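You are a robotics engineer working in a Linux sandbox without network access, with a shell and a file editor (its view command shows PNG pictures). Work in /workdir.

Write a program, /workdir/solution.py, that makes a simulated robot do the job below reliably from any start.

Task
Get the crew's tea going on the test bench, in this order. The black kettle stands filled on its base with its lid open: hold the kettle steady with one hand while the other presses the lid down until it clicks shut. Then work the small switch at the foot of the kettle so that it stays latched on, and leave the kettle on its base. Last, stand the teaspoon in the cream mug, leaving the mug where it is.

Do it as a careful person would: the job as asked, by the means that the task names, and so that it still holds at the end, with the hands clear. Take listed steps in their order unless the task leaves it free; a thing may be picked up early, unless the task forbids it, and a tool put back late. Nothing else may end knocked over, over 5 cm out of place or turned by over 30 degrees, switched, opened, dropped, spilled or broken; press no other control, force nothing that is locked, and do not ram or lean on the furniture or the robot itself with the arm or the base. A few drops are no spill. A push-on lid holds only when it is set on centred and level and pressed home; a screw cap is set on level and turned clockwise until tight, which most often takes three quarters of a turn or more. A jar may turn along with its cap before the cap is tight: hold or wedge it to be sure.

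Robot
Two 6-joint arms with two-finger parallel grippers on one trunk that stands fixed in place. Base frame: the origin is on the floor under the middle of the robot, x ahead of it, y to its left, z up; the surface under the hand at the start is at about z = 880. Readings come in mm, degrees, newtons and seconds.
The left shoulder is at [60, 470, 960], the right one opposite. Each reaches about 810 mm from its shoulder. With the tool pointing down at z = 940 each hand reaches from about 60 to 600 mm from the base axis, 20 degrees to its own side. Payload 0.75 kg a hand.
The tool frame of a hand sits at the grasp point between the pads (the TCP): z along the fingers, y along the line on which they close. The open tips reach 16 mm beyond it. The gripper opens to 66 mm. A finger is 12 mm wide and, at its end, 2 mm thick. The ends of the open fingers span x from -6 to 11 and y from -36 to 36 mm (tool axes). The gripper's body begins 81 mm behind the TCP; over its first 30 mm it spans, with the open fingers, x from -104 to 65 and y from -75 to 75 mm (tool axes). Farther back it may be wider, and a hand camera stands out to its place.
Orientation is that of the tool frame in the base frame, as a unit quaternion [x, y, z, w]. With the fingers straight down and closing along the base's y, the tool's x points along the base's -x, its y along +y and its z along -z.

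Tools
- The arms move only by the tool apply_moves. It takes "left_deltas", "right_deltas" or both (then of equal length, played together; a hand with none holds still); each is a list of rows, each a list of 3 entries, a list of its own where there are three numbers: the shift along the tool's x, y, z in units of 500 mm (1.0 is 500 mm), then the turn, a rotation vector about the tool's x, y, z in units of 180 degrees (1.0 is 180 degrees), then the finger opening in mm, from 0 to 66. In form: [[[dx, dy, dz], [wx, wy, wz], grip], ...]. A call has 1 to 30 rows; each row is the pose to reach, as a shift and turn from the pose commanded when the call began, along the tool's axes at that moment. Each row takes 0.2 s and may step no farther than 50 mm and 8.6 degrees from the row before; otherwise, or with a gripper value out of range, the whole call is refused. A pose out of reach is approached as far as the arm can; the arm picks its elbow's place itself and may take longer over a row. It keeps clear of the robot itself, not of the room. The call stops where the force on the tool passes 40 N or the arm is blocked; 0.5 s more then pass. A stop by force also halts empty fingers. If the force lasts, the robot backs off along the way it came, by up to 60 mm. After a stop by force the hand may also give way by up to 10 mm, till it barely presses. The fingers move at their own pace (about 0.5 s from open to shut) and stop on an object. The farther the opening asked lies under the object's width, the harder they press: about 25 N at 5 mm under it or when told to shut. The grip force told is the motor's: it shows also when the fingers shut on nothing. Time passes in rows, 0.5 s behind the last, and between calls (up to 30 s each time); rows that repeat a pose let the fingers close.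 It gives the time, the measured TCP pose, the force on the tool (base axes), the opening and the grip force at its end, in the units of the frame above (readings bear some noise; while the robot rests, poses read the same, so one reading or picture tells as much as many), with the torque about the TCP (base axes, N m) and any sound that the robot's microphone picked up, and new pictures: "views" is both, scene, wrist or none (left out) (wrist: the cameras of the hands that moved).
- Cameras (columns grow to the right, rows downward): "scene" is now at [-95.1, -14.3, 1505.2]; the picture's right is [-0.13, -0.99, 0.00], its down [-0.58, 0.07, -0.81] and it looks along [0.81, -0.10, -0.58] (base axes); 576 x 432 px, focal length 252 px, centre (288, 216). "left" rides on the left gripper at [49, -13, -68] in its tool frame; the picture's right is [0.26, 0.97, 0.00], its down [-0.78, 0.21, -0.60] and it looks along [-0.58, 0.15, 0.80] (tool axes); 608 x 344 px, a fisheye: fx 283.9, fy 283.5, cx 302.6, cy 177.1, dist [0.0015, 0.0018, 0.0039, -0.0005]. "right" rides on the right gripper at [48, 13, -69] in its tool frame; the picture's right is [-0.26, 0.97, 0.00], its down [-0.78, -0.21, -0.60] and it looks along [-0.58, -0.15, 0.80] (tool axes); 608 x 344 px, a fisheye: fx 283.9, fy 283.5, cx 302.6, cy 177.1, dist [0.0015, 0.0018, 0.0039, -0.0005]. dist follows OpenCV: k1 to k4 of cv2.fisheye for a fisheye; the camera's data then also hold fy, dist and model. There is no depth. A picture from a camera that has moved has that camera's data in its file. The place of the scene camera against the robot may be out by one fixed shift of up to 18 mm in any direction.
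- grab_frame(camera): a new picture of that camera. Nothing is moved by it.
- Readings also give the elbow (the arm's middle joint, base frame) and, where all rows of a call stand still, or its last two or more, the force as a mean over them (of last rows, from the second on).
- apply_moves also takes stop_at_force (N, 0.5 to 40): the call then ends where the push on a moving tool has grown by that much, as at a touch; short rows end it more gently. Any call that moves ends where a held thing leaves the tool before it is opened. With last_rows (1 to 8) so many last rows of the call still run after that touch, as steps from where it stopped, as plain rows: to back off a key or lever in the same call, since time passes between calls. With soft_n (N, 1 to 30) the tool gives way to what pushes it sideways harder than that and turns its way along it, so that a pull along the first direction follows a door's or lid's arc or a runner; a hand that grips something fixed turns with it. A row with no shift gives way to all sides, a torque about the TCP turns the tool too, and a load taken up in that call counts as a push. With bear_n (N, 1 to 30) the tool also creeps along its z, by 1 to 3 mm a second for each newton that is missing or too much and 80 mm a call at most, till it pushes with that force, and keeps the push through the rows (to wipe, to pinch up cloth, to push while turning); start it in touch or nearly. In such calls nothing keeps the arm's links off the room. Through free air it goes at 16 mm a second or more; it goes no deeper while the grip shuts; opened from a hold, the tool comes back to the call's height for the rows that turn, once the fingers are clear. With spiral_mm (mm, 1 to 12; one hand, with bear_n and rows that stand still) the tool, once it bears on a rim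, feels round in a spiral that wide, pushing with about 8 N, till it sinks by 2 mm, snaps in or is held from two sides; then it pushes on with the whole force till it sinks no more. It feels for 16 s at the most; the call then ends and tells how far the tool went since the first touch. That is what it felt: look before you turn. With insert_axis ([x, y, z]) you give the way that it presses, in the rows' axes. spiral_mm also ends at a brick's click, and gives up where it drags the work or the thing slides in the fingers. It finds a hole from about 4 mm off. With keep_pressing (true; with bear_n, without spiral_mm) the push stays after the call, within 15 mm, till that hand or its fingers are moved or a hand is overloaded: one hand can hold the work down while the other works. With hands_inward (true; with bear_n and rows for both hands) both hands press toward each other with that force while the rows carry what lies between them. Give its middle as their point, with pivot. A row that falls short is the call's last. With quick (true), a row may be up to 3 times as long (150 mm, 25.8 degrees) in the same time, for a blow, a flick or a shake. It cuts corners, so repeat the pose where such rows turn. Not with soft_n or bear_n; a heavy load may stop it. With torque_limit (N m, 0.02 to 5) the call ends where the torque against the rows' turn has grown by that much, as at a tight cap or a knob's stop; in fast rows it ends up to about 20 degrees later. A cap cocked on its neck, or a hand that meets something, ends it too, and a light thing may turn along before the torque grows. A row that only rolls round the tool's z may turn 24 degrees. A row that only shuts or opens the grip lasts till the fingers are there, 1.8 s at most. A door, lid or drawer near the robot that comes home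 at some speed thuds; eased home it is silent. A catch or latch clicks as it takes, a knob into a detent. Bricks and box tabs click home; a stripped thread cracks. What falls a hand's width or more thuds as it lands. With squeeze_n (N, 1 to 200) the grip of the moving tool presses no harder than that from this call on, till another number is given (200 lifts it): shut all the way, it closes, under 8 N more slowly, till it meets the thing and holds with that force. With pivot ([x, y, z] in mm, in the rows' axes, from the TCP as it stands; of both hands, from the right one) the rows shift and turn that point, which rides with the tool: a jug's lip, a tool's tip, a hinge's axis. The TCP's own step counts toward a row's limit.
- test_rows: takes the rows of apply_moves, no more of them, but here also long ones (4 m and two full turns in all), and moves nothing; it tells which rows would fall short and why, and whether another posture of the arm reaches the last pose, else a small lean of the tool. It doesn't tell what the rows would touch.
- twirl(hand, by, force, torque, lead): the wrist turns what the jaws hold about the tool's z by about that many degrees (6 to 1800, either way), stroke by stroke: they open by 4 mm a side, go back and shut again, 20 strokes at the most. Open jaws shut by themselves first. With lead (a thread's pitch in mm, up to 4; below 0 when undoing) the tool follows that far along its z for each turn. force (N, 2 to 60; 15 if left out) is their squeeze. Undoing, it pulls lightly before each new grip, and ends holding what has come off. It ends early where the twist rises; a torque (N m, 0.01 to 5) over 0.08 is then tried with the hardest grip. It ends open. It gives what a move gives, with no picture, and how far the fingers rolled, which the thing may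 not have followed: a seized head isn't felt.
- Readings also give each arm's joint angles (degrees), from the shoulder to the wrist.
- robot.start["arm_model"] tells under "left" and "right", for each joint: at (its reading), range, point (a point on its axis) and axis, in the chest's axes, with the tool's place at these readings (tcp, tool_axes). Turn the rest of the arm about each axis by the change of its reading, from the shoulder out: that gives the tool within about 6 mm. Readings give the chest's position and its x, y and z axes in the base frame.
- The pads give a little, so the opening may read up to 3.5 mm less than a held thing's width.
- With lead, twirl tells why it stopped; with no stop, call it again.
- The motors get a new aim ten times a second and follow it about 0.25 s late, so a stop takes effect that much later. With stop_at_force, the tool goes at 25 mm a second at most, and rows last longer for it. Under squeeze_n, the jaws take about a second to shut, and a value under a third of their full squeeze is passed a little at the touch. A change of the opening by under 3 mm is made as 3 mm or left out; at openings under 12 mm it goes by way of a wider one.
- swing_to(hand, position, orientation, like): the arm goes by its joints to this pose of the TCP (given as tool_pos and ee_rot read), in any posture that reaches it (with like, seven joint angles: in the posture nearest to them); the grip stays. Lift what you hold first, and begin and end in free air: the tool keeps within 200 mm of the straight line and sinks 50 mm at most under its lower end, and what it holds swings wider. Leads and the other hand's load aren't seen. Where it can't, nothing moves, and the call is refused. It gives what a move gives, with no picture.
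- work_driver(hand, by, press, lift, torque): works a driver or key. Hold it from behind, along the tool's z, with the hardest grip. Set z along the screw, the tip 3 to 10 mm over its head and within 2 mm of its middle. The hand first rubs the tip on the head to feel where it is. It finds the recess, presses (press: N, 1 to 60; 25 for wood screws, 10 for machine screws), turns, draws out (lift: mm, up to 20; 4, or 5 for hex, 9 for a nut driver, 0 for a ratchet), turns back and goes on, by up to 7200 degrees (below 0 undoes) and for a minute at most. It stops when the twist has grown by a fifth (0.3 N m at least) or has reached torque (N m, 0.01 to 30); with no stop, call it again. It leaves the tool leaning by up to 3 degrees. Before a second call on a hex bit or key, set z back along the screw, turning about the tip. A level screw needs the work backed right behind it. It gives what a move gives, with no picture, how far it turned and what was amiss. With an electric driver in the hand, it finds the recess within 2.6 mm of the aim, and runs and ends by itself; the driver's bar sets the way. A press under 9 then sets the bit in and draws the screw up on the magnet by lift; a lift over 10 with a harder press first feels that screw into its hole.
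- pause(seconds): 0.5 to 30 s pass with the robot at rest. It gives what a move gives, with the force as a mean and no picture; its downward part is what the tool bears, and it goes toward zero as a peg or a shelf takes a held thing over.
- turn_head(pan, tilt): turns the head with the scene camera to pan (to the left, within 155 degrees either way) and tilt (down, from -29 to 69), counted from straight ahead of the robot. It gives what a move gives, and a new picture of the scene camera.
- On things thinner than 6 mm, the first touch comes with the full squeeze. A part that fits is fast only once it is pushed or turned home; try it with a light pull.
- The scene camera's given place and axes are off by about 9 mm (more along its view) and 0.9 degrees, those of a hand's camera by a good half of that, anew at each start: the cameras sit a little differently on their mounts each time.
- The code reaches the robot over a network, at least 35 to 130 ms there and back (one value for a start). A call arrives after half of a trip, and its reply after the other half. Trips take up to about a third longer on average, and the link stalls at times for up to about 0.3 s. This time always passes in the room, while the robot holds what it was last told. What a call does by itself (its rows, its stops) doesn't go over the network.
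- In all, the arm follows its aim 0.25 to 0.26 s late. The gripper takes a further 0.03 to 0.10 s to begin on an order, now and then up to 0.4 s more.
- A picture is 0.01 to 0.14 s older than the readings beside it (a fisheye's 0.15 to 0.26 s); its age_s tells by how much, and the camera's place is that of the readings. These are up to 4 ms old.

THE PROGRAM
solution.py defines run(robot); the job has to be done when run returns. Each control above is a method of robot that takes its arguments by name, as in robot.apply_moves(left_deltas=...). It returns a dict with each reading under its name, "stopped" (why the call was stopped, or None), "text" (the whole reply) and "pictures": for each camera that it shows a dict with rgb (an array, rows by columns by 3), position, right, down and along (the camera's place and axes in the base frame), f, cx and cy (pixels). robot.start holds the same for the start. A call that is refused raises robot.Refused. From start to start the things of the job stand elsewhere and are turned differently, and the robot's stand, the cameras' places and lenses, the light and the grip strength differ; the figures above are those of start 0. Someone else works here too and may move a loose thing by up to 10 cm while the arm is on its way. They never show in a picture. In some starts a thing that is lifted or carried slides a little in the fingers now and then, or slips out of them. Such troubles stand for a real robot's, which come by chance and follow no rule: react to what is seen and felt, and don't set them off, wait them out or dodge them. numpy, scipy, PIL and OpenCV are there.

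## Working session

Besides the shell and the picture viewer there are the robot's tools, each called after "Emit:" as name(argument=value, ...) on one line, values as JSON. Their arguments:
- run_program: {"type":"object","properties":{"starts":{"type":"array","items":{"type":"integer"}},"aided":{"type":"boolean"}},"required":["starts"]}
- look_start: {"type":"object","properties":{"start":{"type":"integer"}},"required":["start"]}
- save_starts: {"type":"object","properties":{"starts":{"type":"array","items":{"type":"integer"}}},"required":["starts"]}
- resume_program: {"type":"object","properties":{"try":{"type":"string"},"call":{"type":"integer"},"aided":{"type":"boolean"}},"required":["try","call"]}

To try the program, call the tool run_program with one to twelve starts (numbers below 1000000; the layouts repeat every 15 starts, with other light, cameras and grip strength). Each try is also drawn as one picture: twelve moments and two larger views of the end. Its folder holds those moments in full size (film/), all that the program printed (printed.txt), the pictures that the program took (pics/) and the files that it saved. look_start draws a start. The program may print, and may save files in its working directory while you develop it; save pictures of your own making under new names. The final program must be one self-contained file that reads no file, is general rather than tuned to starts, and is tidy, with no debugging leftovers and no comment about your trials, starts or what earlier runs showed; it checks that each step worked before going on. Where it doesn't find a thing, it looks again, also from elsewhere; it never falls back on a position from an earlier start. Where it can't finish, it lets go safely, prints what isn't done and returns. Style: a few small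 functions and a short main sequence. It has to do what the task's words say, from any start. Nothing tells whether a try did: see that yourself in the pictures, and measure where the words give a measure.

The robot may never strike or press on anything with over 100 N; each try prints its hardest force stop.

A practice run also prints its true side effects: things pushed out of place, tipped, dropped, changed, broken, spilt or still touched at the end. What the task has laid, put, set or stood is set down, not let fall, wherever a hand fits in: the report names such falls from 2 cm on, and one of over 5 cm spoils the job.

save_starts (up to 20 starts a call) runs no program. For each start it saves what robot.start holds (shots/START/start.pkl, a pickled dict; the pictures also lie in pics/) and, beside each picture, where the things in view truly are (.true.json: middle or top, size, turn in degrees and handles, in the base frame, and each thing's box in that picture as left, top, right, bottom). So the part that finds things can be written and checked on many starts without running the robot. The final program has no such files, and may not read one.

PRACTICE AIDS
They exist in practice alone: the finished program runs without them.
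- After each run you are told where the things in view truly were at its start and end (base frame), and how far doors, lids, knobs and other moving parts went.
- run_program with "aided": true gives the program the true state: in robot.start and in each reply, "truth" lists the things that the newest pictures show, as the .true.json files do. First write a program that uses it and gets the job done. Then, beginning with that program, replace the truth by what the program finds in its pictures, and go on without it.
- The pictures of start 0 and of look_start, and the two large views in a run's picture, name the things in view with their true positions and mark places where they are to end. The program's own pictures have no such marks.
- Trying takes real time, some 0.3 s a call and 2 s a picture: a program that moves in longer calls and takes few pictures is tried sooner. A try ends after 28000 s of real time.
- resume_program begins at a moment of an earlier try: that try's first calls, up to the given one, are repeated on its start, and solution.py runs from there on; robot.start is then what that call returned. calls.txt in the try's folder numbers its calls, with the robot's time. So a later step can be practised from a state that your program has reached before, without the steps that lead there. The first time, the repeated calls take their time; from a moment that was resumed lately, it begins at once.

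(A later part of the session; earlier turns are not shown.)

View /workdir/runs/036_start140/film.png

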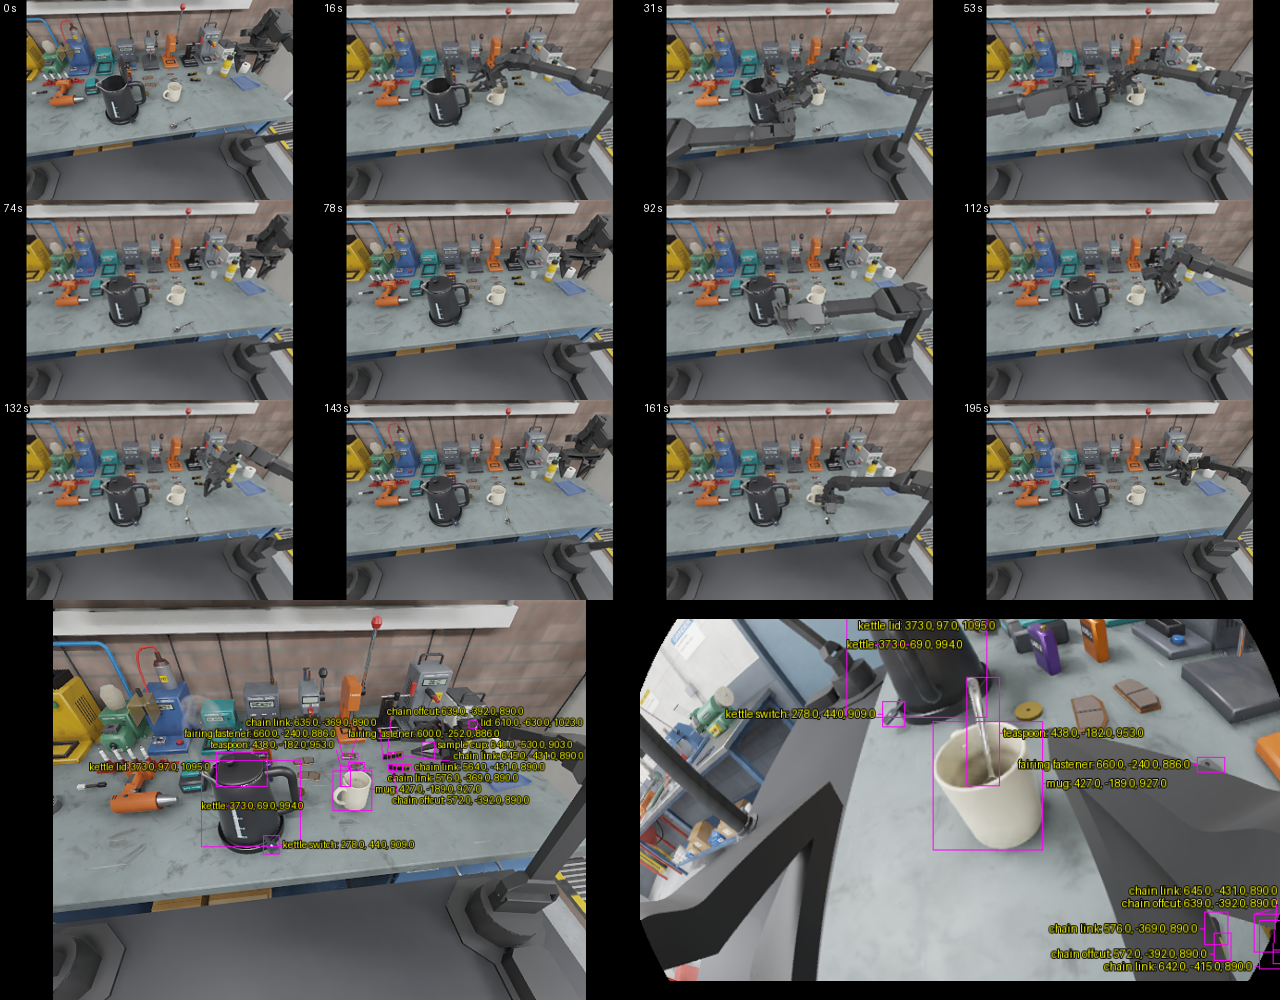

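Emit:
run_program(starts=[143,144,145,146,147,148,149])

```text
start 143: the program ran to its end; ended at 140 s after 78 calls; force stops 0; side effects: none; picture: runs/037_start143/film.png
truly, at the start (base frame, mm): kettle middle [420.0, 19.0, 994.0], turned -90.0 degrees; kettle lid middle [421.0, -3.0, 1152.0], turned to 81.7 degrees (shut 0.0, open 82.0); kettle switch middle [323.0, -5.0, 918.0], turned to 0.0 degrees (shut 0.0, open 14.0); teaspoon middle [317.0, -212.0, 887.0], turned -111.0 degrees; mug middle [469.0, -226.0, 927.0], turned -159.0 degrees; heat gun middle [599.0, 364.0, 908.0], turned -90.0 degrees; piston middle [560.0, 650.0, 902.0], turned -90.0 degrees; chain link middle [614.0, -481.0, 890.0], turned to 0.0 degrees (shut -50.0, open 50.0); chain link middle [617.0, -465.0, 890.0], turned to -0.0 degrees (shut -50.0, open 50.0); chain offcut middle [622.0, -442.0, 890.0], turned -101.0 degrees; chain link middle [626.0, -419.0, 890.0], turned to -0.0 degrees (shut -50.0, open 50.0); fairing fastener middle [590.0, -314.0, 886.0], turned -62.0 degrees; lid middle [660.0, -680.0, 1023.0], turned -90.0 degrees; sleeved sensor adaptor middle [645.0, 565.0, 886.0], turned -86.0 degrees
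truly, at the end (base frame, mm): kettle middle [423.0, 19.0, 994.0], turned -92.0 degrees; kettle lid middle [424.0, 47.0, 1095.0], turned to -0.0 degrees (shut 0.0, open 82.0); kettle switch middle [327.0, -2.0, 909.0], turned to 14.0 degrees (shut 0.0, open 14.0); teaspoon middle [488.0, -196.0, 952.0], turned -102.0 degrees; mug middle [469.0, -226.0, 927.0], turned -159.0 degrees; fairing fastener middle [590.0, -314.0, 886.0], turned -62.0 degrees; chain link middle [626.0, -419.0, 890.0], turned to -0.0 degrees (shut -50.0, open 50.0); chain offcut middle [622.0, -442.0, 890.0], turned -101.0 degrees; chain link middle [617.0, -465.0, 890.0], turned to -0.0 degrees (shut -50.0, open 50.0); chain link middle [614.0, -481.0, 890.0], turned to 0.0 degrees (shut -50.0, open 50.0); fairing fastener middle [650.0, -302.0, 886.0], turned -76.0 degrees; chain link middle [685.0, -419.0, 890.0], turned to 0.0 degrees (shut -50.0, open 50.0); chain offcut middle [689.0, -442.0, 890.0], turned -81.0 degrees; fairing fastener middle [710.0, -290.0, 886.0], turned -90.0 degrees; chain link middle [695.0, -481.0, 890.0], turned to -0.0 degrees (shut -50.0, open 50.0); ride height shim middle [545.0, -90.0, 883.0], turned -90.0 degrees
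truly, parts that move: kettle lid turns from 0 (shut) to 82 (open) degrees: 81.7 at the start, -0 to 81.9 on the way, -0 at the end; kettle switch turns from 0 (shut) to 14 (open) degrees: 0 at the start, 0 to 14 on the way, 14 at the end; chain link turns from -50 (shut) to 50 (open) degrees: 0 at the start, 0 to 0 on the way, 0 at the end; chain link turns from -50 (shut) to 50 (open) degrees: -0 at the start, -0 to -0 on the way, -0 at the end; chain link turns from -50 (shut) to 50 (open) degrees: -0 at the start, -0 to -0 on the way, -0 at the end; chain link turns from -50 (shut) to 50 (open) degrees: -0 at the start, -0 to -0 on the way, -0 at the end; gauge power switch turns from 0 (shut) to 90 (open) degrees: 0 at the start, 0 to 0 on the way, 0 at the end; heat gun trigger slides from 0 (shut) to 4 (open) mm: -0 at the start, -0 to -0 on the way, -0 at the end
The lid is shut, the kettle was switched on and the spoon stands in the mug.

start 144: the program ran to its end; ended at 149 s after 78 calls; force stops 0; side effects: none; picture: runs/037_start144/film.png
truly, at the start (base frame, mm): kettle middle [370.0, 119.0, 994.0], turned -90.0 degrees; kettle lid middle [371.0, 97.0, 1152.0], turned to 81.7 degrees (shut 0.0, open 82.0); kettle switch middle [273.0, 95.0, 918.0], turned to 0.0 degrees (shut 0.0, open 14.0); teaspoon middle [244.0, -134.0, 887.0], turned 86.0 degrees; mug middle [387.0, -189.0, 927.0], turned -28.0 degrees; heat gun trigger middle [528.0, 494.0, 907.0], slid to -0.0 (shut 0.0, open 4.0); heat gun middle [549.0, 464.0, 908.0], turned -90.0 degrees; lid middle [610.0, -580.0, 1023.0], turned -90.0 degrees; chain link middle [564.0, -381.0, 890.0], turned to 0.0 degrees (shut -50.0, open 50.0); chain link middle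 [567.0, -365.0, 890.0], turned to -0.0 degrees (shut -50.0, open 50.0); brake fluid bottle middle [610.0, -580.0, 954.0], turned -90.0 degrees; tool battery pack middle [580.0, 340.0, 911.0], turned -86.0 degrees; chain offcut middle [572.0, -342.0, 890.0], turned -101.0 degrees; workshop rag middle [500.0, -690.0, 883.0], its own corners [[420.0, -629.0, 881.0], [420.0, -635.0, 883.0], [423.0, -635.0, 884.0], [427.0, -630.0, 886.0]], 27% lying open; kettle base middle [370.0, 150.0, 891.0], turned -90.0 degrees; sample cup middle [640.0, -480.0, 903.0], turned -90.0 degrees
truly, at the end (base frame, mm): kettle middle [371.0, 120.0, 994.0], turned -90.0 degrees; kettle lid middle [372.0, 148.0, 1095.0], turned to -0.0 degrees (shut 0.0, open 82.0); kettle switch middle [275.0, 97.0, 909.0], turned to 14.0 degrees (shut 0.0, open 14.0); teaspoon middle [377.0, -159.0, 951.0], turned -102.0 degrees; mug middle [387.0, -189.0, 927.0], turned -28.0 degrees; fairing fastener middle [540.0, -214.0, 886.0], turned -62.0 degrees; chain link middle [567.0, -365.0, 890.0], turned to -0.0 degrees (shut -50.0, open 50.0); chain offcut middle [572.0, -342.0, 890.0], turned -101.0 degrees; chain link middle [564.0, -381.0, 890.0], turned to 0.0 degrees (shut -50.0, open 50.0); heat gun trigger middle [528.0, 494.0, 907.0], slid to -0.0 (shut 0.0, open 4.0); heat gun middle [549.0, 464.0, 908.0], turned -90.0 degrees; fairing fastener middle [600.0, -202.0, 886.0], turned -76.0 degrees; chain link middle [635.0, -319.0, 890.0], turned to 0.0 degrees (shut -50.0, open 50.0); lid middle [610.0, -580.0, 1023.0], turned -90.0 degrees; tool battery pack middle [580.0, 340.0, 911.0], turned -86.0 degrees; sample cup middle [640.0, -480.0, 903.0], turned -90.0 degrees
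truly, parts that move: kettle lid turns from 0 (shut) to 82 (open) degrees: 81.7 at the start, -0 to 82 on the way, -0 at the end; kettle switch turns from 0 (shut) to 14 (open) degrees: 0 at the start, 0 to 14 on the way, 14 at the end; heat gun trigger slides from 0 (shut) to 4 (open) mm: -0 at the start, -0 to -0 on the way, -0 at the end; chain link turns from -50 (shut) to 50 (open) degrees: 0 at the start, 0 to 0 on the way, 0 at the end; chain link turns from -50 (shut) to 50 (open) degrees: -0 at the start, -0 to -0 on the way, -0 at the end; chain link turns from -50 (shut) to 50 (open) degrees: 0 at the start, 0 to 0 on the way, 0 at the end; chain link turns from -50 (shut) to 50 (open) degrees: 0 at the start, 0 to 0 on the way, 0 at the end; chain link turns from -50 (shut) to 50 (open) degrees: -0 at the start, -0 to -0 on the way, -0 at the end
The lid is shut, the kettle was switched on and the spoon stands in the mug.

start 145: the program ran to its end; ended at 174 s after 103 calls; force stops 0; side effects: none; picture: runs/037_start145/film.png
truly, at the start (base frame, mm): kettle middle [370.0, 69.0, 994.0], turned -90.0 degrees; kettle lid middle [371.0, 47.0, 1152.0], turned to 81.7 degrees (shut 0.0, open 82.0); kettle switch middle [273.0, 45.0, 918.0], turned to 0.0 degrees (shut 0.0, open 14.0); teaspoon middle [309.0, -88.0, 887.0], turned 1.0 degrees; mug middle [391.0, -272.0, 927.0], turned -77.0 degrees; heat gun trigger middle [528.0, 444.0, 907.0], slid to -0.0 (shut 0.0, open 4.0); heat gun middle [549.0, 414.0, 908.0], turned -90.0 degrees; lid middle [610.0, -630.0, 1023.0], turned -90.0 degrees; chain link middle [564.0, -431.0, 890.0], turned to 0.0 degrees (shut -50.0, open 50.0); chain link middle [567.0, -415.0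, 890.0], turned to -0.0 degrees (shut -50.0, open 50.0); chain offcut middle [572.0, -392.0, 890.0], turned -101.0 degrees; chain link middle [576.0, -369.0, 890.0], turned to -0.0 degrees (shut -50.0, open 50.0); piston middle [510.0, 700.0, 902.0], turned -90.0 degrees; brake fluid bottle middle [610.0, -630.0, 954.0], turned -90.0 degrees; fairing fastener middle [540.0, -264.0, 886.0], turned -62.0 degrees; tool battery pack middle [580.0, 290.0, 911.0], turned -86.0 degrees
truly, at the end (base frame, mm): kettle middle [374.0, 70.0, 994.0], turned -91.0 degrees; kettle lid middle [376.0, 98.0, 1095.0], turned to -0.0 degrees (shut 0.0, open 82.0); kettle switch middle [278.0, 49.0, 909.0], turned to 14.0 degrees (shut 0.0, open 14.0); teaspoon middle [398.0, -237.0, 951.0], turned -121.0 degrees; mug middle [391.0, -272.0, 927.0], turned -77.0 degrees; heat gun trigger middle [528.0, 444.0, 907.0], slid to -0.0 (shut 0.0, open 4.0); heat gun middle [549.0, 414.0, 908.0], turned -90.0 degrees; fairing fastener middle [540.0, -264.0, 886.0], turned -62.0 degrees; chain offcut middle [572.0, -392.0, 890.0], turned -101.0 degrees; chain link middle [564.0, -431.0, 890.0], turned to 0.0 degrees (shut -50.0, open 50.0); fairing fastener middle [600.0, -252.0, 886.0], turned -76.0 degrees; chain link middle [635.0, -369.0, 890.0], turned to 0.0 degrees (shut -50.0, open 50.0); chain offcut middle [639.0, -392.0, 890.0], turned -81.0 degrees; lid middle [610.0, -630.0, 1023.0], turned -90.0 degrees; piston middle [510.0, 700.0, 902.0], turned -90.0 degrees; tool battery pack middle [580.0, 290.0, 911.0], turned -86.0 degrees
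truly, parts that move: kettle lid turns from 0 (shut) to 82 (open) degrees: 81.7 at the start, -0 to 82 on the way, -0 at the end; kettle switch turns from 0 (shut) to 14 (open) degrees: 0 at the start, 0 to 14 on the way, 14 at the end; heat gun trigger slides from 0 (shut) to 4 (open) mm: -0 at the start, -0 to -0 on the way, -0 at the end; chain link turns from -50 (shut) to 50 (open) degrees: 0 at the start, 0 to 0 on the way, 0 at the end; chain link turns from -50 (shut) to 50 (open) degrees: -0 at the start, -0 to -0 on the way, -0 at the end; chain link turns from -50 (shut) to 50 (open) degrees: -0 at the start, -0 to -0 on the way, -0 at the end; chain link turns from -50 (shut) to 50 (open) degrees: -0 at the start, -0 to -0 on the way, 0 at the end; chain link turns from -50 (shut) to 50 (open) degrees: 0 at the start, 0 to 0 on the way, 0 at the end
the right hand was stopped: stopped in row 7 (right hand): the held thing left the tool; the commanded pose is now the measured one
the right hand was stopped: stopped in row 7 (right hand): the held thing left the tool; the commanded pose is now the measured one
The lid is shut, the kettle was switched on and the spoon stands in the mug.

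start 146: the program ran to its end; ended at 141 s after 79 calls; force stops 0; side effects: none; picture: runs/037_start146/film.png
truly, at the start (base frame, mm): kettle middle [470.0, 69.0, 994.0], turned -90.0 degrees; kettle lid middle [471.0, 47.0, 1152.0], turned to 81.7 degrees (shut 0.0, open 82.0); kettle switch middle [373.0, 45.0, 918.0], turned to 0.0 degrees (shut 0.0, open 14.0); teaspoon middle [360.0, -71.0, 887.0], turned 2.0 degrees; mug middle [500.0, -240.0, 927.0], turned -44.0 degrees; heat gun middle [649.0, 414.0, 908.0], turned -90.0 degrees
truly, at the end (base frame, mm): kettle middle [471.0, 68.0, 994.0], turned -90.0 degrees; kettle lid middle [472.0, 96.0, 1095.0], turned to -0.0 degrees (shut 0.0, open 82.0); kettle switch middle [375.0, 46.0, 909.0], turned to 14.0 degrees (shut 0.0, open 14.0); teaspoon middle [496.0, -211.0, 950.0], turned -112.0 degrees; mug middle [500.0, -240.0, 927.0], turned -44.0 degrees; fairing fastener middle [640.0, -264.0, 886.0], turned -62.0 degrees; chain link middle [664.0, -431.0, 890.0], turned to 0.0 degrees (shut -50.0, open 50.0); fairing fastener middle [700.0, -252.0, 886.0], turned -76.0 degrees; lid middle [710.0, -630.0, 1023.0], turned -90.0 degrees; sample cup middle [740.0, -530.0, 903.0], turned -90.0 degrees; fairing fastener middle [760.0, -240.0, 886.0], turned -90.0 degrees; brake fluid bottle middle [710.0, -630.0, 954.0], turned -90.0 degrees; heat gun trigger middle [628.0, 444.0, 907.0], slid to -0.0 (shut 0.0, open 4.0); heat gun middle [649.0, 414.0, 908.0], turned -90.0 degrees; ride height shim middle [595.0, -40.0, 883.0], turned -90.0 degrees; used brake pad middle [671.0, -80.0, 883.0], turned -102.0 degrees
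truly, parts that move: kettle lid turns from 0 (shut) to 82 (open) degrees: 81.7 at the start, -0 to 82 on the way, -0 at the end; kettle switch turns from 0 (shut) to 14 (open) degrees: 0 at the start, 0 to 14 on the way, 14 at the end; chain link turns from -50 (shut) to 50 (open) degrees: -0 at the start, -0 to -0 on the way, -0 at the end; gauge power switch turns from 0 (shut) to 90 (open) degrees: 0 at the start, 0 to 0 on the way, 0 at the end; chain link turns from -50 (shut) to 50 (open) degrees: -0 at the start, -0 to -0 on the way, -0 at the end; chain link turns from -50 (shut) to 50 (open) degrees: -0 at the start, -0 to -0 on the way, 0 at the end; chain link turns from -50 (shut) to 50 (open) degrees: 0 at the start, 0 to 0 on the way, 0 at the end; chain link turns from -50 (shut) to 50 (open) degrees: 0 at the start, 0 to 0 on the way, 0 at the end
The lid is shut, the kettle was switched on and the spoon stands in the mug.

start 147: the program ran to its end; ended at 140 s after 80 calls; force stops 0; side effects: none; picture: runs/037_start147/film.png
truly, at the start (base frame, mm): kettle middle [370.0, 19.0, 994.0], turned -90.0 degrees; kettle lid middle [371.0, -3.0, 1152.0], turned to 81.7 degrees (shut 0.0, open 82.0); kettle switch middle [273.0, -5.0, 918.0], turned to 0.0 degrees (shut 0.0, open 14.0); teaspoon middle [274.0, -247.0, 887.0], turned -62.0 degrees; mug middle [481.0, -160.0, 927.0], turned 179.0 degrees; heat gun trigger middle [528.0, 394.0, 907.0], slid to -0.0 (shut 0.0, open 4.0); heat gun middle [549.0, 364.0, 908.0], turned -90.0 degrees; chain link middle [564.0, -481.0, 890.0], turned to 0.0 degrees (shut -50.0, open 50.0); piston middle [510.0, 650.0, 902.0], turned -90.0 degrees; chain link middle [567.0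, -465.0, 890.0], turned to -0.0 degrees (shut -50.0, open 50.0); chain offcut middle [572.0, -442.0, 890.0], turned -101.0 degrees; chain link middle [576.0, -419.0, 890.0], turned to -0.0 degrees (shut -50.0, open 50.0); lid middle [610.0, -680.0, 1023.0], turned -90.0 degrees; fairing fastener middle [540.0, -314.0, 886.0], turned -62.0 degrees; sleeved sensor adaptor middle [595.0, 565.0, 886.0], turned -86.0 degrees; brake fluid bottle middle [610.0, -680.0, 954.0], turned -90.0 degrees
truly, at the end (base frame, mm): kettle middle [373.0, 20.0, 994.0], turned -91.0 degrees; kettle lid middle [374.0, 48.0, 1095.0], turned to -0.0 degrees (shut 0.0, open 82.0); kettle switch middle [277.0, -1.0, 909.0], turned to 14.0 degrees (shut 0.0, open 14.0); teaspoon middle [507.0, -135.0, 953.0], turned -92.0 degrees; mug middle [481.0, -160.0, 927.0], turned 179.0 degrees; fairing fastener middle [540.0, -314.0, 886.0], turned -62.0 degrees; fairing fastener middle [600.0, -302.0, 886.0], turned -76.0 degrees; chain link middle [576.0, -419.0, 890.0], turned to -0.0 degrees (shut -50.0, open 50.0); chain offcut middle [572.0, -442.0, 890.0], turned -101.0 degrees; fairing fastener middle [660.0, -290.0, 886.0], turned -90.0 degrees; chain link middle [567.0, -465.0, 890.0], turned to -0.0 degrees (shut -50.0, open 50.0); used brake pad middle [571.0, -130.0, 883.0], turned -102.0 degrees; chain link middle [635.0, -419.0, 890.0], turned to 0.0 degrees (shut -50.0, open 50.0); ride height shim middle [495.0, -90.0, 883.0], turned -90.0 degrees; chain link middle [564.0, -481.0, 890.0], turned to 0.0 degrees (shut -50.0, open 50.0); chain offcut middle [639.0, -442.0, 890.0], turned -81.0 degrees
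truly, parts that move: kettle lid turns from 0 (shut) to 82 (open) degrees: 81.7 at the start, -0 to 82 on the way, -0 at the end; kettle switch turns from 0 (shut) to 14 (open) degrees: 0 at the start, 0 to 14 on the way, 14 at the end; heat gun trigger slides from 0 (shut) to 4 (open) mm: -0 at the start, -0 to -0 on the way, -0 at the end; chain link turns from -50 (shut) to 50 (open) degrees: 0 at the start, 0 to 0 on the way, 0 at the end; chain link turns from -50 (shut) to 50 (open) degrees: -0 at the start, -0 to -0 on the way, -0 at the end; chain link turns from -50 (shut) to 50 (open) degrees: -0 at the start, -0 to -0 on the way, -0 at the end; chain link turns from -50 (shut) to 50 (open) degrees: 0 at the start, 0 to 0 on the way, 0 at the end; chain link turns from -50 (shut) to 50 (open) degrees: -0 at the start, -0 to -0 on the way, -0 at the end
The lid is shut, the kettle was switched on and the spoon stands in the mug.

start 148: the program ran to its end; ended at 138 s after 77 calls; force stops 0; side effects: none; picture: runs/037_start148/film.png
truly, at the start (base frame, mm): kettle middle [370.0, 69.0, 994.0], turned -90.0 degrees; kettle lid middle [371.0, 47.0, 1152.0], turned to 81.7 degrees (shut 0.0, open 82.0); kettle switch middle [273.0, 45.0, 918.0], turned to 0.0 degrees (shut 0.0, open 14.0); teaspoon middle [284.0, -153.0, 887.0], turned -73.0 degrees; mug middle [448.0, -145.0, 927.0], turned -92.0 degrees; heat gun trigger middle [528.0, 444.0, 907.0], slid to -0.0 (shut 0.0, open 4.0); heat gun middle [549.0, 414.0, 908.0], turned -90.0 degrees; lid middle [610.0, -630.0, 1023.0], turned -90.0 degrees; chain link middle [564.0, -431.0, 890.0], turned to 0.0 degrees (shut -50.0, open 50.0); chain link middle [567.0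, -415.0, 890.0], turned to -0.0 degrees (shut -50.0, open 50.0); chain offcut middle [572.0, -392.0, 890.0], turned -101.0 degrees; chain link middle [576.0, -369.0, 890.0], turned to -0.0 degrees (shut -50.0, open 50.0); piston middle [510.0, 700.0, 902.0], turned -90.0 degrees; brake fluid bottle middle [610.0, -630.0, 954.0], turned -90.0 degrees; tool battery pack middle [580.0, 290.0, 911.0], turned -86.0 degrees; fairing fastener middle [540.0, -264.0, 886.0], turned -62.0 degrees
truly, at the end (base frame, mm): kettle middle [366.0, 69.0, 994.0], turned -89.0 degrees; kettle lid middle [366.0, 97.0, 1095.0], turned to -0.0 degrees (shut 0.0, open 82.0); kettle switch middle [271.0, 43.0, 908.0], turned to 14.0 degrees (shut 0.0, open 14.0); teaspoon middle [448.0, -104.0, 950.0], turned -109.0 degrees; mug middle [445.0, -142.0, 927.0], turned -94.0 degrees; fairing fastener middle [540.0, -264.0, 886.0], turned -62.0 degrees; fairing fastener middle [600.0, -252.0, 886.0], turned -76.0 degrees; ride height shim middle [495.0, -40.0, 883.0], turned -90.0 degrees; used brake pad middle [571.0, -80.0, 883.0], turned -102.0 degrees; fairing fastener middle [660.0, -240.0, 886.0], turned -90.0 degrees; chain offcut middle [639.0, -392.0, 890.0], turned -81.0 degrees; heat gun trigger middle [528.0, 444.0, 907.0], slid to -0.0 (shut 0.0, open 4.0); heat gun middle [549.0, 414.0, 908.0], turned -90.0 degrees; brake pad middle [651.0, -70.0, 884.0], turned -85.0 degrees; data logger middle [560.0, 70.0, 919.0], turned -82.0 degrees; gauge power switch middle [768.0, -110.0, 1012.0], turned to 0.0 degrees (shut 0.0, open 90.0)
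truly, parts that move: kettle lid turns from 0 (shut) to 82 (open) degrees: 81.7 at the start, 0 to 81.8 on the way, -0 at the end; kettle switch turns from 0 (shut) to 14 (open) degrees: 0 at the start, 0 to 14 on the way, 14 at the end; heat gun trigger slides from 0 (shut) to 4 (open) mm: -0 at the start, -0 to -0 on the way, -0 at the end; chain link turns from -50 (shut) to 50 (open) degrees: 0 at the start, 0 to 0 on the way, 0 at the end; chain link turns from -50 (shut) to 50 (open) degrees: -0 at the start, -0 to -0 on the way, -0 at the end; chain link turns from -50 (shut) to 50 (open) degrees: -0 at the start, -0 to -0 on the way, -0 at the end; chain link turns from -50 (shut) to 50 (open) degrees: -0 at the start, -0 to -0 on the way, -0 at the end; gauge power switch turns from 0 (shut) to 90 (open) degrees: 0 at the start, 0 to 0 on the way, 0 at the end
The lid is shut, the kettle was switched on and the spoon stands in the mug.

start 149: the program ran to its end; ended at 192 s after 111 calls; force stops 0; side effects: kettle switch does not stay where it was left; picture: runs/037_start149/film.png
truly, at the start (base frame, mm): kettle middle [370.0, 69.0, 994.0], turned -90.0 degrees; kettle lid middle [371.0, 47.0, 1152.0], turned to 81.7 degrees (shut 0.0, open 82.0); kettle switch middle [273.0, 45.0, 918.0], turned to 0.0 degrees (shut 0.0, open 14.0); teaspoon middle [386.0, -124.0, 887.0], turned 92.0 degrees; mug middle [365.0, -278.0, 927.0], turned 69.0 degrees; heat gun trigger middle [528.0, 444.0, 907.0], slid to -0.0 (shut 0.0, open 4.0); heat gun middle [549.0, 414.0, 908.0], turned -90.0 degrees; lid middle [610.0, -630.0, 1023.0], turned -90.0 degrees; chain link middle [564.0, -431.0, 890.0], turned to 0.0 degrees (shut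 -50.0, open 50.0); chain link middle [567.0, -415.0, 890.0], turned to -0.0 degrees (shut -50.0, open 50.0); chain offcut middle [572.0, -392.0, 890.0], turned -101.0 degrees; chain link middle [576.0, -369.0, 890.0], turned to -0.0 degrees (shut -50.0, open 50.0); piston middle [510.0, 700.0, 902.0], turned -90.0 degrees; brake fluid bottle middle [610.0, -630.0, 954.0], turned -90.0 degrees; tool battery pack middle [580.0, 290.0, 911.0], turned -86.0 degrees; fairing fastener middle [540.0, -264.0, 886.0], turned -62.0 degrees
truly, at the end (base frame, mm): kettle middle [372.0, 69.0, 994.0], turned -91.0 degrees; kettle lid middle [373.0, 97.0, 1095.0], turned to -0.0 degrees (shut 0.0, open 82.0); kettle switch middle [275.0, 48.0, 909.0], turned to 14.0 degrees (shut 0.0, open 14.0); teaspoon middle [367.0, -272.0, 951.0], turned -100.0 degrees; mug middle [373.0, -277.0, 927.0], turned 68.0 degrees; chain link middle [564.0, -431.0, 890.0], turned to 0.0 degrees (shut -50.0, open 50.0); chain offcut middle [572.0, -392.0, 890.0], turned -101.0 degrees; chain link middle [576.0, -369.0, 890.0], turned to -0.0 degrees (shut -50.0, open 50.0); fairing fastener middle [540.0, -264.0, 886.0], turned -62.0 degrees; heat gun middle [549.0, 414.0, 908.0], turned -90.0 degrees; lid middle [610.0, -630.0, 1023.0], turned -90.0 degrees; chain offcut middle [639.0, -392.0, 890.0], turned -81.0 degrees; chain link middle [635.0, -369.0, 890.0], turned to 0.0 degrees (shut -50.0, open 50.0); chain link middle [645.0, -431.0, 890.0], turned to -0.0 degrees (shut -50.0, open 50.0); brake fluid bottle middle [610.0, -630.0, 954.0], turned -90.0 degrees; sample cup middle [640.0, -530.0, 903.0], turned -90.0 degrees
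truly, parts that move: kettle lid turns from 0 (shut) to 82 (open) degrees: 81.7 at the start, -0 to 82 on the way, -0 at the end; kettle switch turns from 0 (shut) to 14 (open) degrees: 0 at the start, 0 to 14 on the way, 14 at the end; heat gun trigger slides from 0 (shut) to 4 (open) mm: -0 at the start, -0 to -0 on the way, -0 at the end; chain link turns from -50 (shut) to 50 (open) degrees: 0 at the start, 0 to 0 on the way, 0 at the end; chain link turns from -50 (shut) to 50 (open) degrees: -0 at the start, -0 to -0 on the way, -0 at the end; chain link turns from -50 (shut) to 50 (open) degrees: -0 at the start, -0 to -0 on the way, -0 at the end; chain link turns from -50 (shut) to 50 (open) degrees: -0 at the start, -0 to -0 on the way, -0 at the end; chain link turns from -50 (shut) to 50 (open) degrees: 0 at the start, 0 to 0 on the way, 0 at the end
the right hand was stopped: stopped in row 7 (right hand): the held thing left the tool; the commanded pose is now the measured one
the right hand was stopped: stopped in row 7 (right hand): the held thing left the tool; the commanded pose is now the measured one
The lid is shut, the kettle was switched on and the spoon stands in the mug.
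```

```bash
cd /workdir/runs; cut -c1-200 037_start149/calls.txt | tail -78 | paste - - -; echo; cut -c1-200 037_start145/calls.txt | tail -66 | paste - - -; cat 037_start149/printed.txt; ls 037_start149/film
```

```text
34 73.6 s turn_head	35 75.3 s turn_head	36 76.7 s turn_head
37 83.8 s apply_moves	38 83.9 s grab_frame	39 87.3 s apply_moves
40 87.4 s grab_frame	41 88.4 s grab_frame	42 89.6 s apply_moves
43 91.2 s apply_moves	44 93.0 s apply_moves	45 94.2 s apply_moves
46 95.4 s apply_moves	47 96.6 s apply_moves	48 97.8 s apply_moves
49 99.6 s apply_moves	50 100.8 s apply_moves	51 100.9 s grab_frame
52 102.9 s apply_moves	53 104.5 s apply_moves	54 111.4 s apply_moves
55 112.8 s apply_moves	56 112.9 s grab_frame	57 115.1 s apply_moves
58 115.2 s grab_frame	59 117.1 s apply_moves	60 117.2 s grab_frame
61 118.8 s apply_moves	62 120.0 s apply_moves	63 121.3 s apply_moves
64 122.5 s apply_moves	65 123.5 s apply_moves	66 124.5 s apply_moves
67 126.8 s apply_moves	68 127.8 s apply_moves	69 129.2 s apply_moves
70 132.4 s apply_moves	71 132.4 s grab_frame	72 134.9 s apply_moves
73 135.1 s grab_frame	74 136.9 s apply_moves	75 137.0 s grab_frame
76 138.8 s apply_moves	77 140.2 s apply_moves	78 141.5 s apply_moves
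79 142.7 s apply_moves	80 143.7 s apply_moves	81 144.7 s apply_moves
82 147.1 s apply_moves	83 148.1 s apply_moves	84 149.5 s apply_moves
85 152.7 s apply_moves	86 152.8 s grab_frame	87 155.3 s apply_moves
88 155.4 s grab_frame	89 157.2 s apply_moves	90 157.3 s grab_frame
91 158.9 s apply_moves	92 160.1 s apply_moves	93 161.2 s apply_moves
94 162.4 s apply_moves	95 163.4 s apply_moves	96 164.4 s apply_moves
97 167.6 s apply_moves	98 174.4 s apply_moves	99 176.4 s apply_moves
100 176.5 s grab_frame	101 178.0 s apply_moves	102 178.1 s grab_frame
103 180.3 s apply_moves	104 181.3 s apply_moves	105 181.4 s grab_frame
106 185.7 s apply_moves	107 186.7 s apply_moves	108 189.3 s apply_moves
109 190.3 s apply_moves	110 190.4 s grab_frame	111 192.3 s apply_moves

38 83.9 s grab_frame	39 85.1 s apply_moves	40 86.8 s apply_moves
41 88.6 s apply_moves	42 89.7 s apply_moves	43 90.9 s apply_moves
44 92.1 s apply_moves	45 93.0 s apply_moves	46 94.2 s apply_moves
47 96.0 s apply_moves	48 97.1 s apply_moves	49 97.3 s grab_frame
50 99.3 s apply_moves	51 100.8 s apply_moves	52 105.1 s apply_moves
53 105.2 s grab_frame	54 107.5 s apply_moves	55 107.5 s grab_frame
56 109.3 s apply_moves	57 109.3 s grab_frame	58 110.8 s apply_moves
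59 112.0 s apply_moves	60 113.2 s apply_moves	61 114.1 s apply_moves
62 115.1 s apply_moves	63 117.4 s apply_moves	64 118.4 s apply_moves
65 119.7 s apply_moves	66 122.8 s apply_moves	67 122.9 s grab_frame
68 125.2 s apply_moves	69 125.2 s grab_frame	70 127.0 s apply_moves
71 127.1 s grab_frame	72 128.7 s apply_moves	73 129.8 s apply_moves
74 131.0 s apply_moves	75 131.9 s apply_moves	76 132.9 s apply_moves
77 135.2 s apply_moves	78 136.1 s apply_moves	79 137.5 s apply_moves
80 140.6 s apply_moves	81 140.6 s grab_frame	82 142.9 s apply_moves
83 142.9 s grab_frame	84 144.9 s apply_moves	85 144.9 s grab_frame
86 146.7 s apply_moves	87 148.3 s apply_moves	88 149.4 s apply_moves
89 150.4 s apply_moves	90 151.3 s apply_moves	91 154.3 s apply_moves
92 160.3 s apply_moves	93 160.3 s grab_frame	94 161.5 s apply_moves
95 161.6 s grab_frame	96 163.4 s apply_moves	97 163.4 s grab_frame
98 167.4 s apply_moves	99 168.4 s apply_moves	100 171.4 s apply_moves
101 172.3 s apply_moves	102 172.3 s grab_frame	103 174.2 s apply_moves
the right hand was stopped: stopped in row 7 (right hand): the held thing left the tool; the commanded pose is now the measured one
the right hand was stopped: stopped in row 7 (right hand): the held thing left the tool; the commanded pose is now the measured one
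The lid is shut, the kettle was switched on and the spoon stands in the mug.
00_0s.png
01_19s.png
02_32s.png
03_52s.png
04_63s.png
05_75s.png
06_84s.png
07_101s.png
08_119s.png
09_143s.png
10_161s.png
11_192s.png
```

View /workdir/runs/037_start149/film.png

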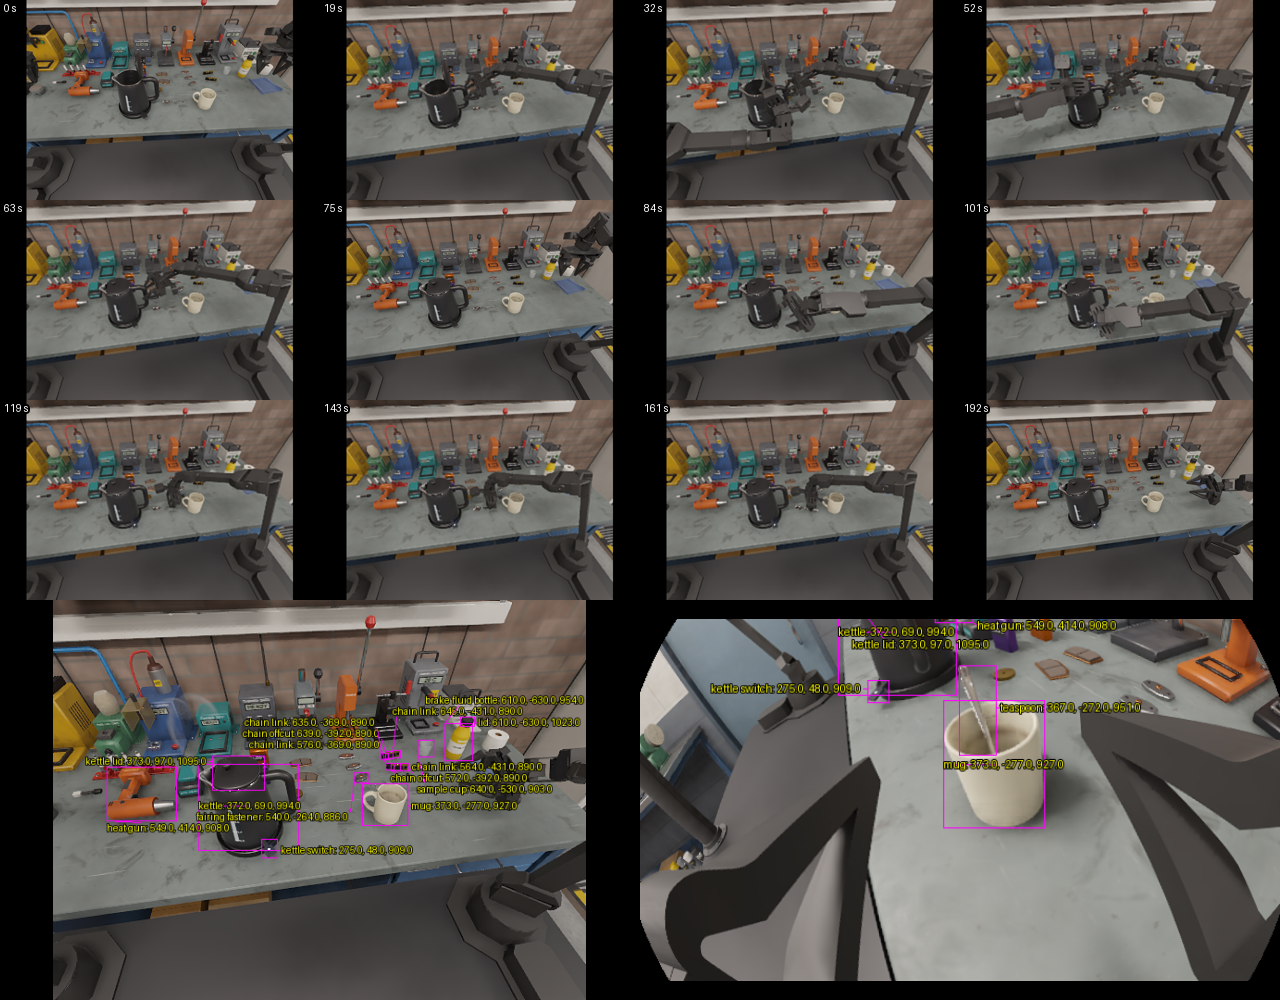

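```bash
cd /workdir; cp solution.py /tmp/final_v7.py; cat > solution.py <<'EOF'
def run(robot):
    for i in range(24):
        r = robot.pause(seconds=1)
        if r.get("heard"):
            print(r["clock"], r.get("heard"))
EOF
```

```text
(no output)
```

Emit:
resume_program(try="037_start149", call=111, aided=true)

```text
start 149: the program ran to its end; ended at 231 s after 24 calls; force stops 0; side effects: none; picture: runs/038_start149/film.png
truly, at the start (base frame, mm): kettle middle [370.0, 69.0, 994.0], turned -90.0 degrees; kettle lid middle [371.0, 47.0, 1152.0], turned to 81.7 degrees (shut 0.0, open 82.0); kettle switch middle [273.0, 45.0, 918.0], turned to 0.0 degrees (shut 0.0, open 14.0); teaspoon middle [386.0, -124.0, 887.0], turned 92.0 degrees; mug middle [365.0, -278.0, 927.0], turned 69.0 degrees; heat gun trigger middle [528.0, 444.0, 907.0], slid to -0.0 (shut 0.0, open 4.0); heat gun middle [549.0, 414.0, 908.0], turned -90.0 degrees; lid middle [610.0, -630.0, 1023.0], turned -90.0 degrees; chain link middle [564.0, -431.0, 890.0], turned to 0.0 degrees (shut -50.0, open 50.0); chain link middle [567.0, -415.0, 890.0], turned to -0.0 degrees (shut -50.0, open 50.0); chain offcut middle [572.0, -392.0, 890.0], turned -101.0 degrees; chain link middle [576.0, -369.0, 890.0], turned to -0.0 degrees (shut -50.0, open 50.0); piston middle [510.0, 700.0, 902.0], turned -90.0 degrees; brake fluid bottle middle [610.0, -630.0, 954.0], turned -90.0 degrees; tool battery pack middle [580.0, 290.0, 911.0], turned -86.0 degrees; fairing fastener middle [540.0, -264.0, 886.0], turned -62.0 degrees
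truly, at the end (base frame, mm): kettle middle [372.0, 69.0, 994.0], turned -91.0 degrees; kettle lid middle [373.0, 97.0, 1095.0], turned to -0.0 degrees (shut 0.0, open 82.0); kettle switch middle [274.0, 47.0, 918.0], turned to -0.0 degrees (shut 0.0, open 14.0); teaspoon middle [367.0, -272.0, 951.0], turned -100.0 degrees; mug middle [373.0, -277.0, 927.0], turned 68.0 degrees; chain link middle [564.0, -431.0, 890.0], turned to 0.0 degrees (shut -50.0, open 50.0); chain offcut middle [572.0, -392.0, 890.0], turned -101.0 degrees; chain link middle [576.0, -369.0, 890.0], turned to -0.0 degrees (shut -50.0, open 50.0); fairing fastener middle [540.0, -264.0, 886.0], turned -62.0 degrees; heat gun trigger middle [528.0, 444.0, 907.0], slid to -0.0 (shut 0.0, open 4.0); heat gun middle [549.0, 414.0, 908.0], turned -90.0 degrees; lid middle [610.0, -630.0, 1023.0], turned -90.0 degrees; chain offcut middle [639.0, -392.0, 890.0], turned -81.0 degrees; chain link middle [635.0, -369.0, 890.0], turned to 0.0 degrees (shut -50.0, open 50.0); brake fluid bottle middle [610.0, -630.0, 954.0], turned -90.0 degrees; chain link middle [645.0, -431.0, 890.0], turned to -0.0 degrees (shut -50.0, open 50.0)
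truly, parts that move: kettle lid turns from 0 (shut) to 82 (open) degrees: 81.7 at the start, -0 to 82 on the way, -0 at the end; kettle switch turns from 0 (shut) to 14 (open) degrees: 0 at the start, 0 to 14 on the way, -0 at the end; heat gun trigger slides from 0 (shut) to 4 (open) mm: -0 at the start, -0 to -0 on the way, -0 at the end; chain link turns from -50 (shut) to 50 (open) degrees: 0 at the start, 0 to 0 on the way, 0 at the end; chain link turns from -50 (shut) to 50 (open) degrees: -0 at the start, -0 to -0 on the way, -0 at the end; chain link turns from -50 (shut) to 50 (open) degrees: -0 at the start, -0 to -0 on the way, -0 at the end; chain link turns from -50 (shut) to 50 (open) degrees: -0 at the start, -0 to -0 on the way, -0 at the end; chain link turns from -50 (shut) to 50 (open) degrees: 0 at the start, 0 to 0 on the way, 0 at the end
206.7 click
```

```bash
cd /workdir; cat runs/038_start149/calls.txt | tail -26 | paste - - - -; cat > solution.py <<'EOF'
def run(robot):
    for i in range(30):
        r = robot.pause(seconds=0.5)
        if r.get("heard"):
            print(r["clock"], r.get("heard"))
            break
EOF
```

```text
110 190.4 s grab_frame	111 192.3 s apply_moves	112 193.9 s pause	113 195.5 s pause
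114 197.1 s pause	115 198.7 s pause	116 200.3 s pause	117 201.9 s pause
118 203.5 s pause	119 205.1 s pause	120 206.7 s pause	121 208.3 s pause
122 209.9 s pause	123 211.4 s pause	124 213.0 s pause	125 214.6 s pause
126 216.2 s pause	127 217.8 s pause	128 219.4 s pause	129 221.0 s pause
130 222.6 s pause	131 224.2 s pause	132 225.8 s pause	133 227.4 s pause
134 229.0 s pause	135 230.6 s pause		
```

Emit:
resume_program(try="036_start140", call=98, aided=true)

```text
start 140: the program ran to its end; ended at 207 s after 11 calls; force stops 0; side effects: none; picture: runs/039_start140/film.png
truly, at the start (base frame, mm): kettle middle [370.0, 69.0, 994.0], turned -90.0 degrees; kettle lid middle [371.0, 47.0, 1152.0], turned to 81.7 degrees (shut 0.0, open 82.0); kettle switch middle [273.0, 45.0, 918.0], turned to 0.0 degrees (shut 0.0, open 14.0); teaspoon middle [245.0, -203.0, 887.0], turned 112.0 degrees; mug middle [427.0, -189.0, 927.0], turned 110.0 degrees; heat gun trigger middle [528.0, 444.0, 907.0], slid to -0.0 (shut 0.0, open 4.0); heat gun middle [549.0, 414.0, 908.0], turned -90.0 degrees; lid middle [610.0, -630.0, 1023.0], turned -90.0 degrees; chain link middle [564.0, -431.0, 890.0], turned to 0.0 degrees (shut -50.0, open 50.0); chain link middle [567.0, -415.0, 890.0], turned to -0.0 degrees (shut -50.0, open 50.0); chain offcut middle [572.0, -392.0, 890.0], turned -101.0 degrees; chain link middle [576.0, -369.0, 890.0], turned to -0.0 degrees (shut -50.0, open 50.0); brake fluid bottle middle [610.0, -630.0, 954.0], turned -90.0 degrees; tool battery pack middle [580.0, 290.0, 911.0], turned -86.0 degrees; sleeved sensor adaptor middle [595.0, 615.0, 886.0], turned -86.0 degrees; sample cup middle [640.0, -530.0, 903.0],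 turned -90.0 degrees
truly, at the end (base frame, mm): kettle middle [373.0, 69.0, 994.0], turned -89.0 degrees; kettle lid middle [373.0, 97.0, 1095.0], turned to -0.0 degrees (shut 0.0, open 82.0); kettle switch middle [277.0, 44.0, 918.0], turned to -0.0 degrees (shut 0.0, open 14.0); teaspoon middle [438.0, -182.0, 953.0], turned -110.0 degrees; mug middle [427.0, -189.0, 927.0], turned 110.0 degrees; chain link middle [576.0, -369.0, 890.0], turned to -0.0 degrees (shut -50.0, open 50.0); chain offcut middle [572.0, -392.0, 890.0], turned -101.0 degrees; chain link middle [564.0, -431.0, 890.0], turned to 0.0 degrees (shut -50.0, open 50.0); fairing fastener middle [600.0, -252.0, 886.0], turned -76.0 degrees; chain link middle [635.0, -369.0, 890.0], turned to 0.0 degrees (shut -50.0, open 50.0); chain offcut middle [639.0, -392.0, 890.0], turned -81.0 degrees; chain link middle [642.0, -415.0, 890.0], turned to 0.0 degrees (shut -50.0, open 50.0); chain link middle [645.0, -431.0, 890.0], turned to -0.0 degrees (shut -50.0, open 50.0); fairing fastener middle [660.0, -240.0, 886.0], turned -90.0 degrees; sample cup middle [640.0, -530.0, 903.0], turned -90.0 degrees; lid middle [610.0, -630.0, 1023.0], turned -90.0 degrees
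truly, parts that move: kettle lid turns from 0 (shut) to 82 (open) degrees: 81.7 at the start, 0 to 81.9 on the way, -0 at the end; kettle switch turns from 0 (shut) to 14 (open) degrees: 0 at the start, 0 to 14 on the way, -0 at the end; heat gun trigger slides from 0 (shut) to 4 (open) mm: -0 at the start, -0 to -0 on the way, -0 at the end; chain link turns from -50 (shut) to 50 (open) degrees: 0 at the start, 0 to 0 on the way, 0 at the end; chain link turns from -50 (shut) to 50 (open) degrees: -0 at the start, -0 to -0 on the way, -0 at the end; chain link turns from -50 (shut) to 50 (open) degrees: -0 at the start, -0 to -0 on the way, -0 at the end; chain link turns from -50 (shut) to 50 (open) degrees: 0 at the start, 0 to 0 on the way, 0 at the end; chain link turns from -50 (shut) to 50 (open) degrees: -0 at the start, -0 to -0 on the way, -0 at the end
207.3 click
```

```bash
cd /workdir; cat > solution.py <<'EOF'
def run(robot):
    print(robot.start["clock"])
EOF
```

```text
(no output)
```

Emit:
resume_program(try="037_start149", call=111, aided=true)

```text
start 149: the program ran to its end; ended at 192 s after 0 calls; force stops 0; side effects: kettle switch does not stay where it was left; picture: runs/040_start149/film.png
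truly, at the start (base frame, mm): kettle middle [370.0, 69.0, 994.0], turned -90.0 degrees; kettle lid middle [371.0, 47.0, 1152.0], turned to 81.7 degrees (shut 0.0, open 82.0); kettle switch middle [273.0, 45.0, 918.0], turned to 0.0 degrees (shut 0.0, open 14.0); teaspoon middle [386.0, -124.0, 887.0], turned 92.0 degrees; mug middle [365.0, -278.0, 927.0], turned 69.0 degrees; heat gun trigger middle [528.0, 444.0, 907.0], slid to -0.0 (shut 0.0, open 4.0); heat gun middle [549.0, 414.0, 908.0], turned -90.0 degrees; lid middle [610.0, -630.0, 1023.0], turned -90.0 degrees; chain link middle [564.0, -431.0, 890.0], turned to 0.0 degrees (shut -50.0, open 50.0); chain link middle [567.0, -415.0, 890.0], turned to -0.0 degrees (shut -50.0, open 50.0); chain offcut middle [572.0, -392.0, 890.0], turned -101.0 degrees; chain link middle [576.0, -369.0, 890.0], turned to -0.0 degrees (shut -50.0, open 50.0); piston middle [510.0, 700.0, 902.0], turned -90.0 degrees; brake fluid bottle middle [610.0, -630.0, 954.0], turned -90.0 degrees; tool battery pack middle [580.0, 290.0, 911.0], turned -86.0 degrees; fairing fastener middle [540.0, -264.0, 886.0], turned -62.0 degrees
truly, at the end (base frame, mm): kettle middle [372.0, 69.0, 994.0], turned -91.0 degrees; kettle lid middle [373.0, 97.0, 1095.0], turned to -0.0 degrees (shut 0.0, open 82.0); kettle switch middle [275.0, 48.0, 909.0], turned to 14.0 degrees (shut 0.0, open 14.0); teaspoon middle [367.0, -272.0, 951.0], turned -100.0 degrees; mug middle [373.0, -277.0, 927.0], turned 68.0 degrees; chain link middle [564.0, -431.0, 890.0], turned to 0.0 degrees (shut -50.0, open 50.0); chain offcut middle [572.0, -392.0, 890.0], turned -101.0 degrees; chain link middle [576.0, -369.0, 890.0], turned to -0.0 degrees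 (shut -50.0, open 50.0); fairing fastener middle [540.0, -264.0, 886.0], turned -62.0 degrees; heat gun trigger middle [528.0, 444.0, 907.0], slid to -0.0 (shut 0.0, open 4.0); heat gun middle [549.0, 414.0, 908.0], turned -90.0 degrees; lid middle [610.0, -630.0, 1023.0], turned -90.0 degrees; chain offcut middle [639.0, -392.0, 890.0], turned -81.0 degrees; chain link middle [635.0, -369.0, 890.0], turned to 0.0 degrees (shut -50.0, open 50.0); chain link middle [645.0, -431.0, 890.0], turned to -0.0 degrees (shut -50.0, open 50.0); brake fluid bottle middle [610.0, -630.0, 954.0], turned -90.0 degrees
truly, parts that move: kettle lid turns from 0 (shut) to 82 (open) degrees: 81.7 at the start, -0 to 81.7 on the way, -0 at the end; kettle switch turns from 0 (shut) to 14 (open) degrees: 0 at the start, 0 to 14 on the way, 14 at the end; heat gun trigger slides from 0 (shut) to 4 (open) mm: -0 at the start, -0 to -0 on the way, -0 at the end; chain link turns from -50 (shut) to 50 (open) degrees: 0 at the start, 0 to 0 on the way, 0 at the end; chain link turns from -50 (shut) to 50 (open) degrees: -0 at the start, -0 to -0 on the way, -0 at the end; chain link turns from -50 (shut) to 50 (open) degrees: -0 at the start, -0 to -0 on the way, -0 at the end; chain link turns from -50 (shut) to 50 (open) degrees: 0 at the start, 0 to 0 on the way, 0 at the end; chain link turns from -50 (shut) to 50 (open) degrees: -0 at the start, -0 to -0 on the way, -0 at the end
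192.3
```

```bash
cd /workdir; cat > solution.py <<'EOF'
def run(robot):
    print(robot.start["clock"])
EOF
```

```text
(no output)
```

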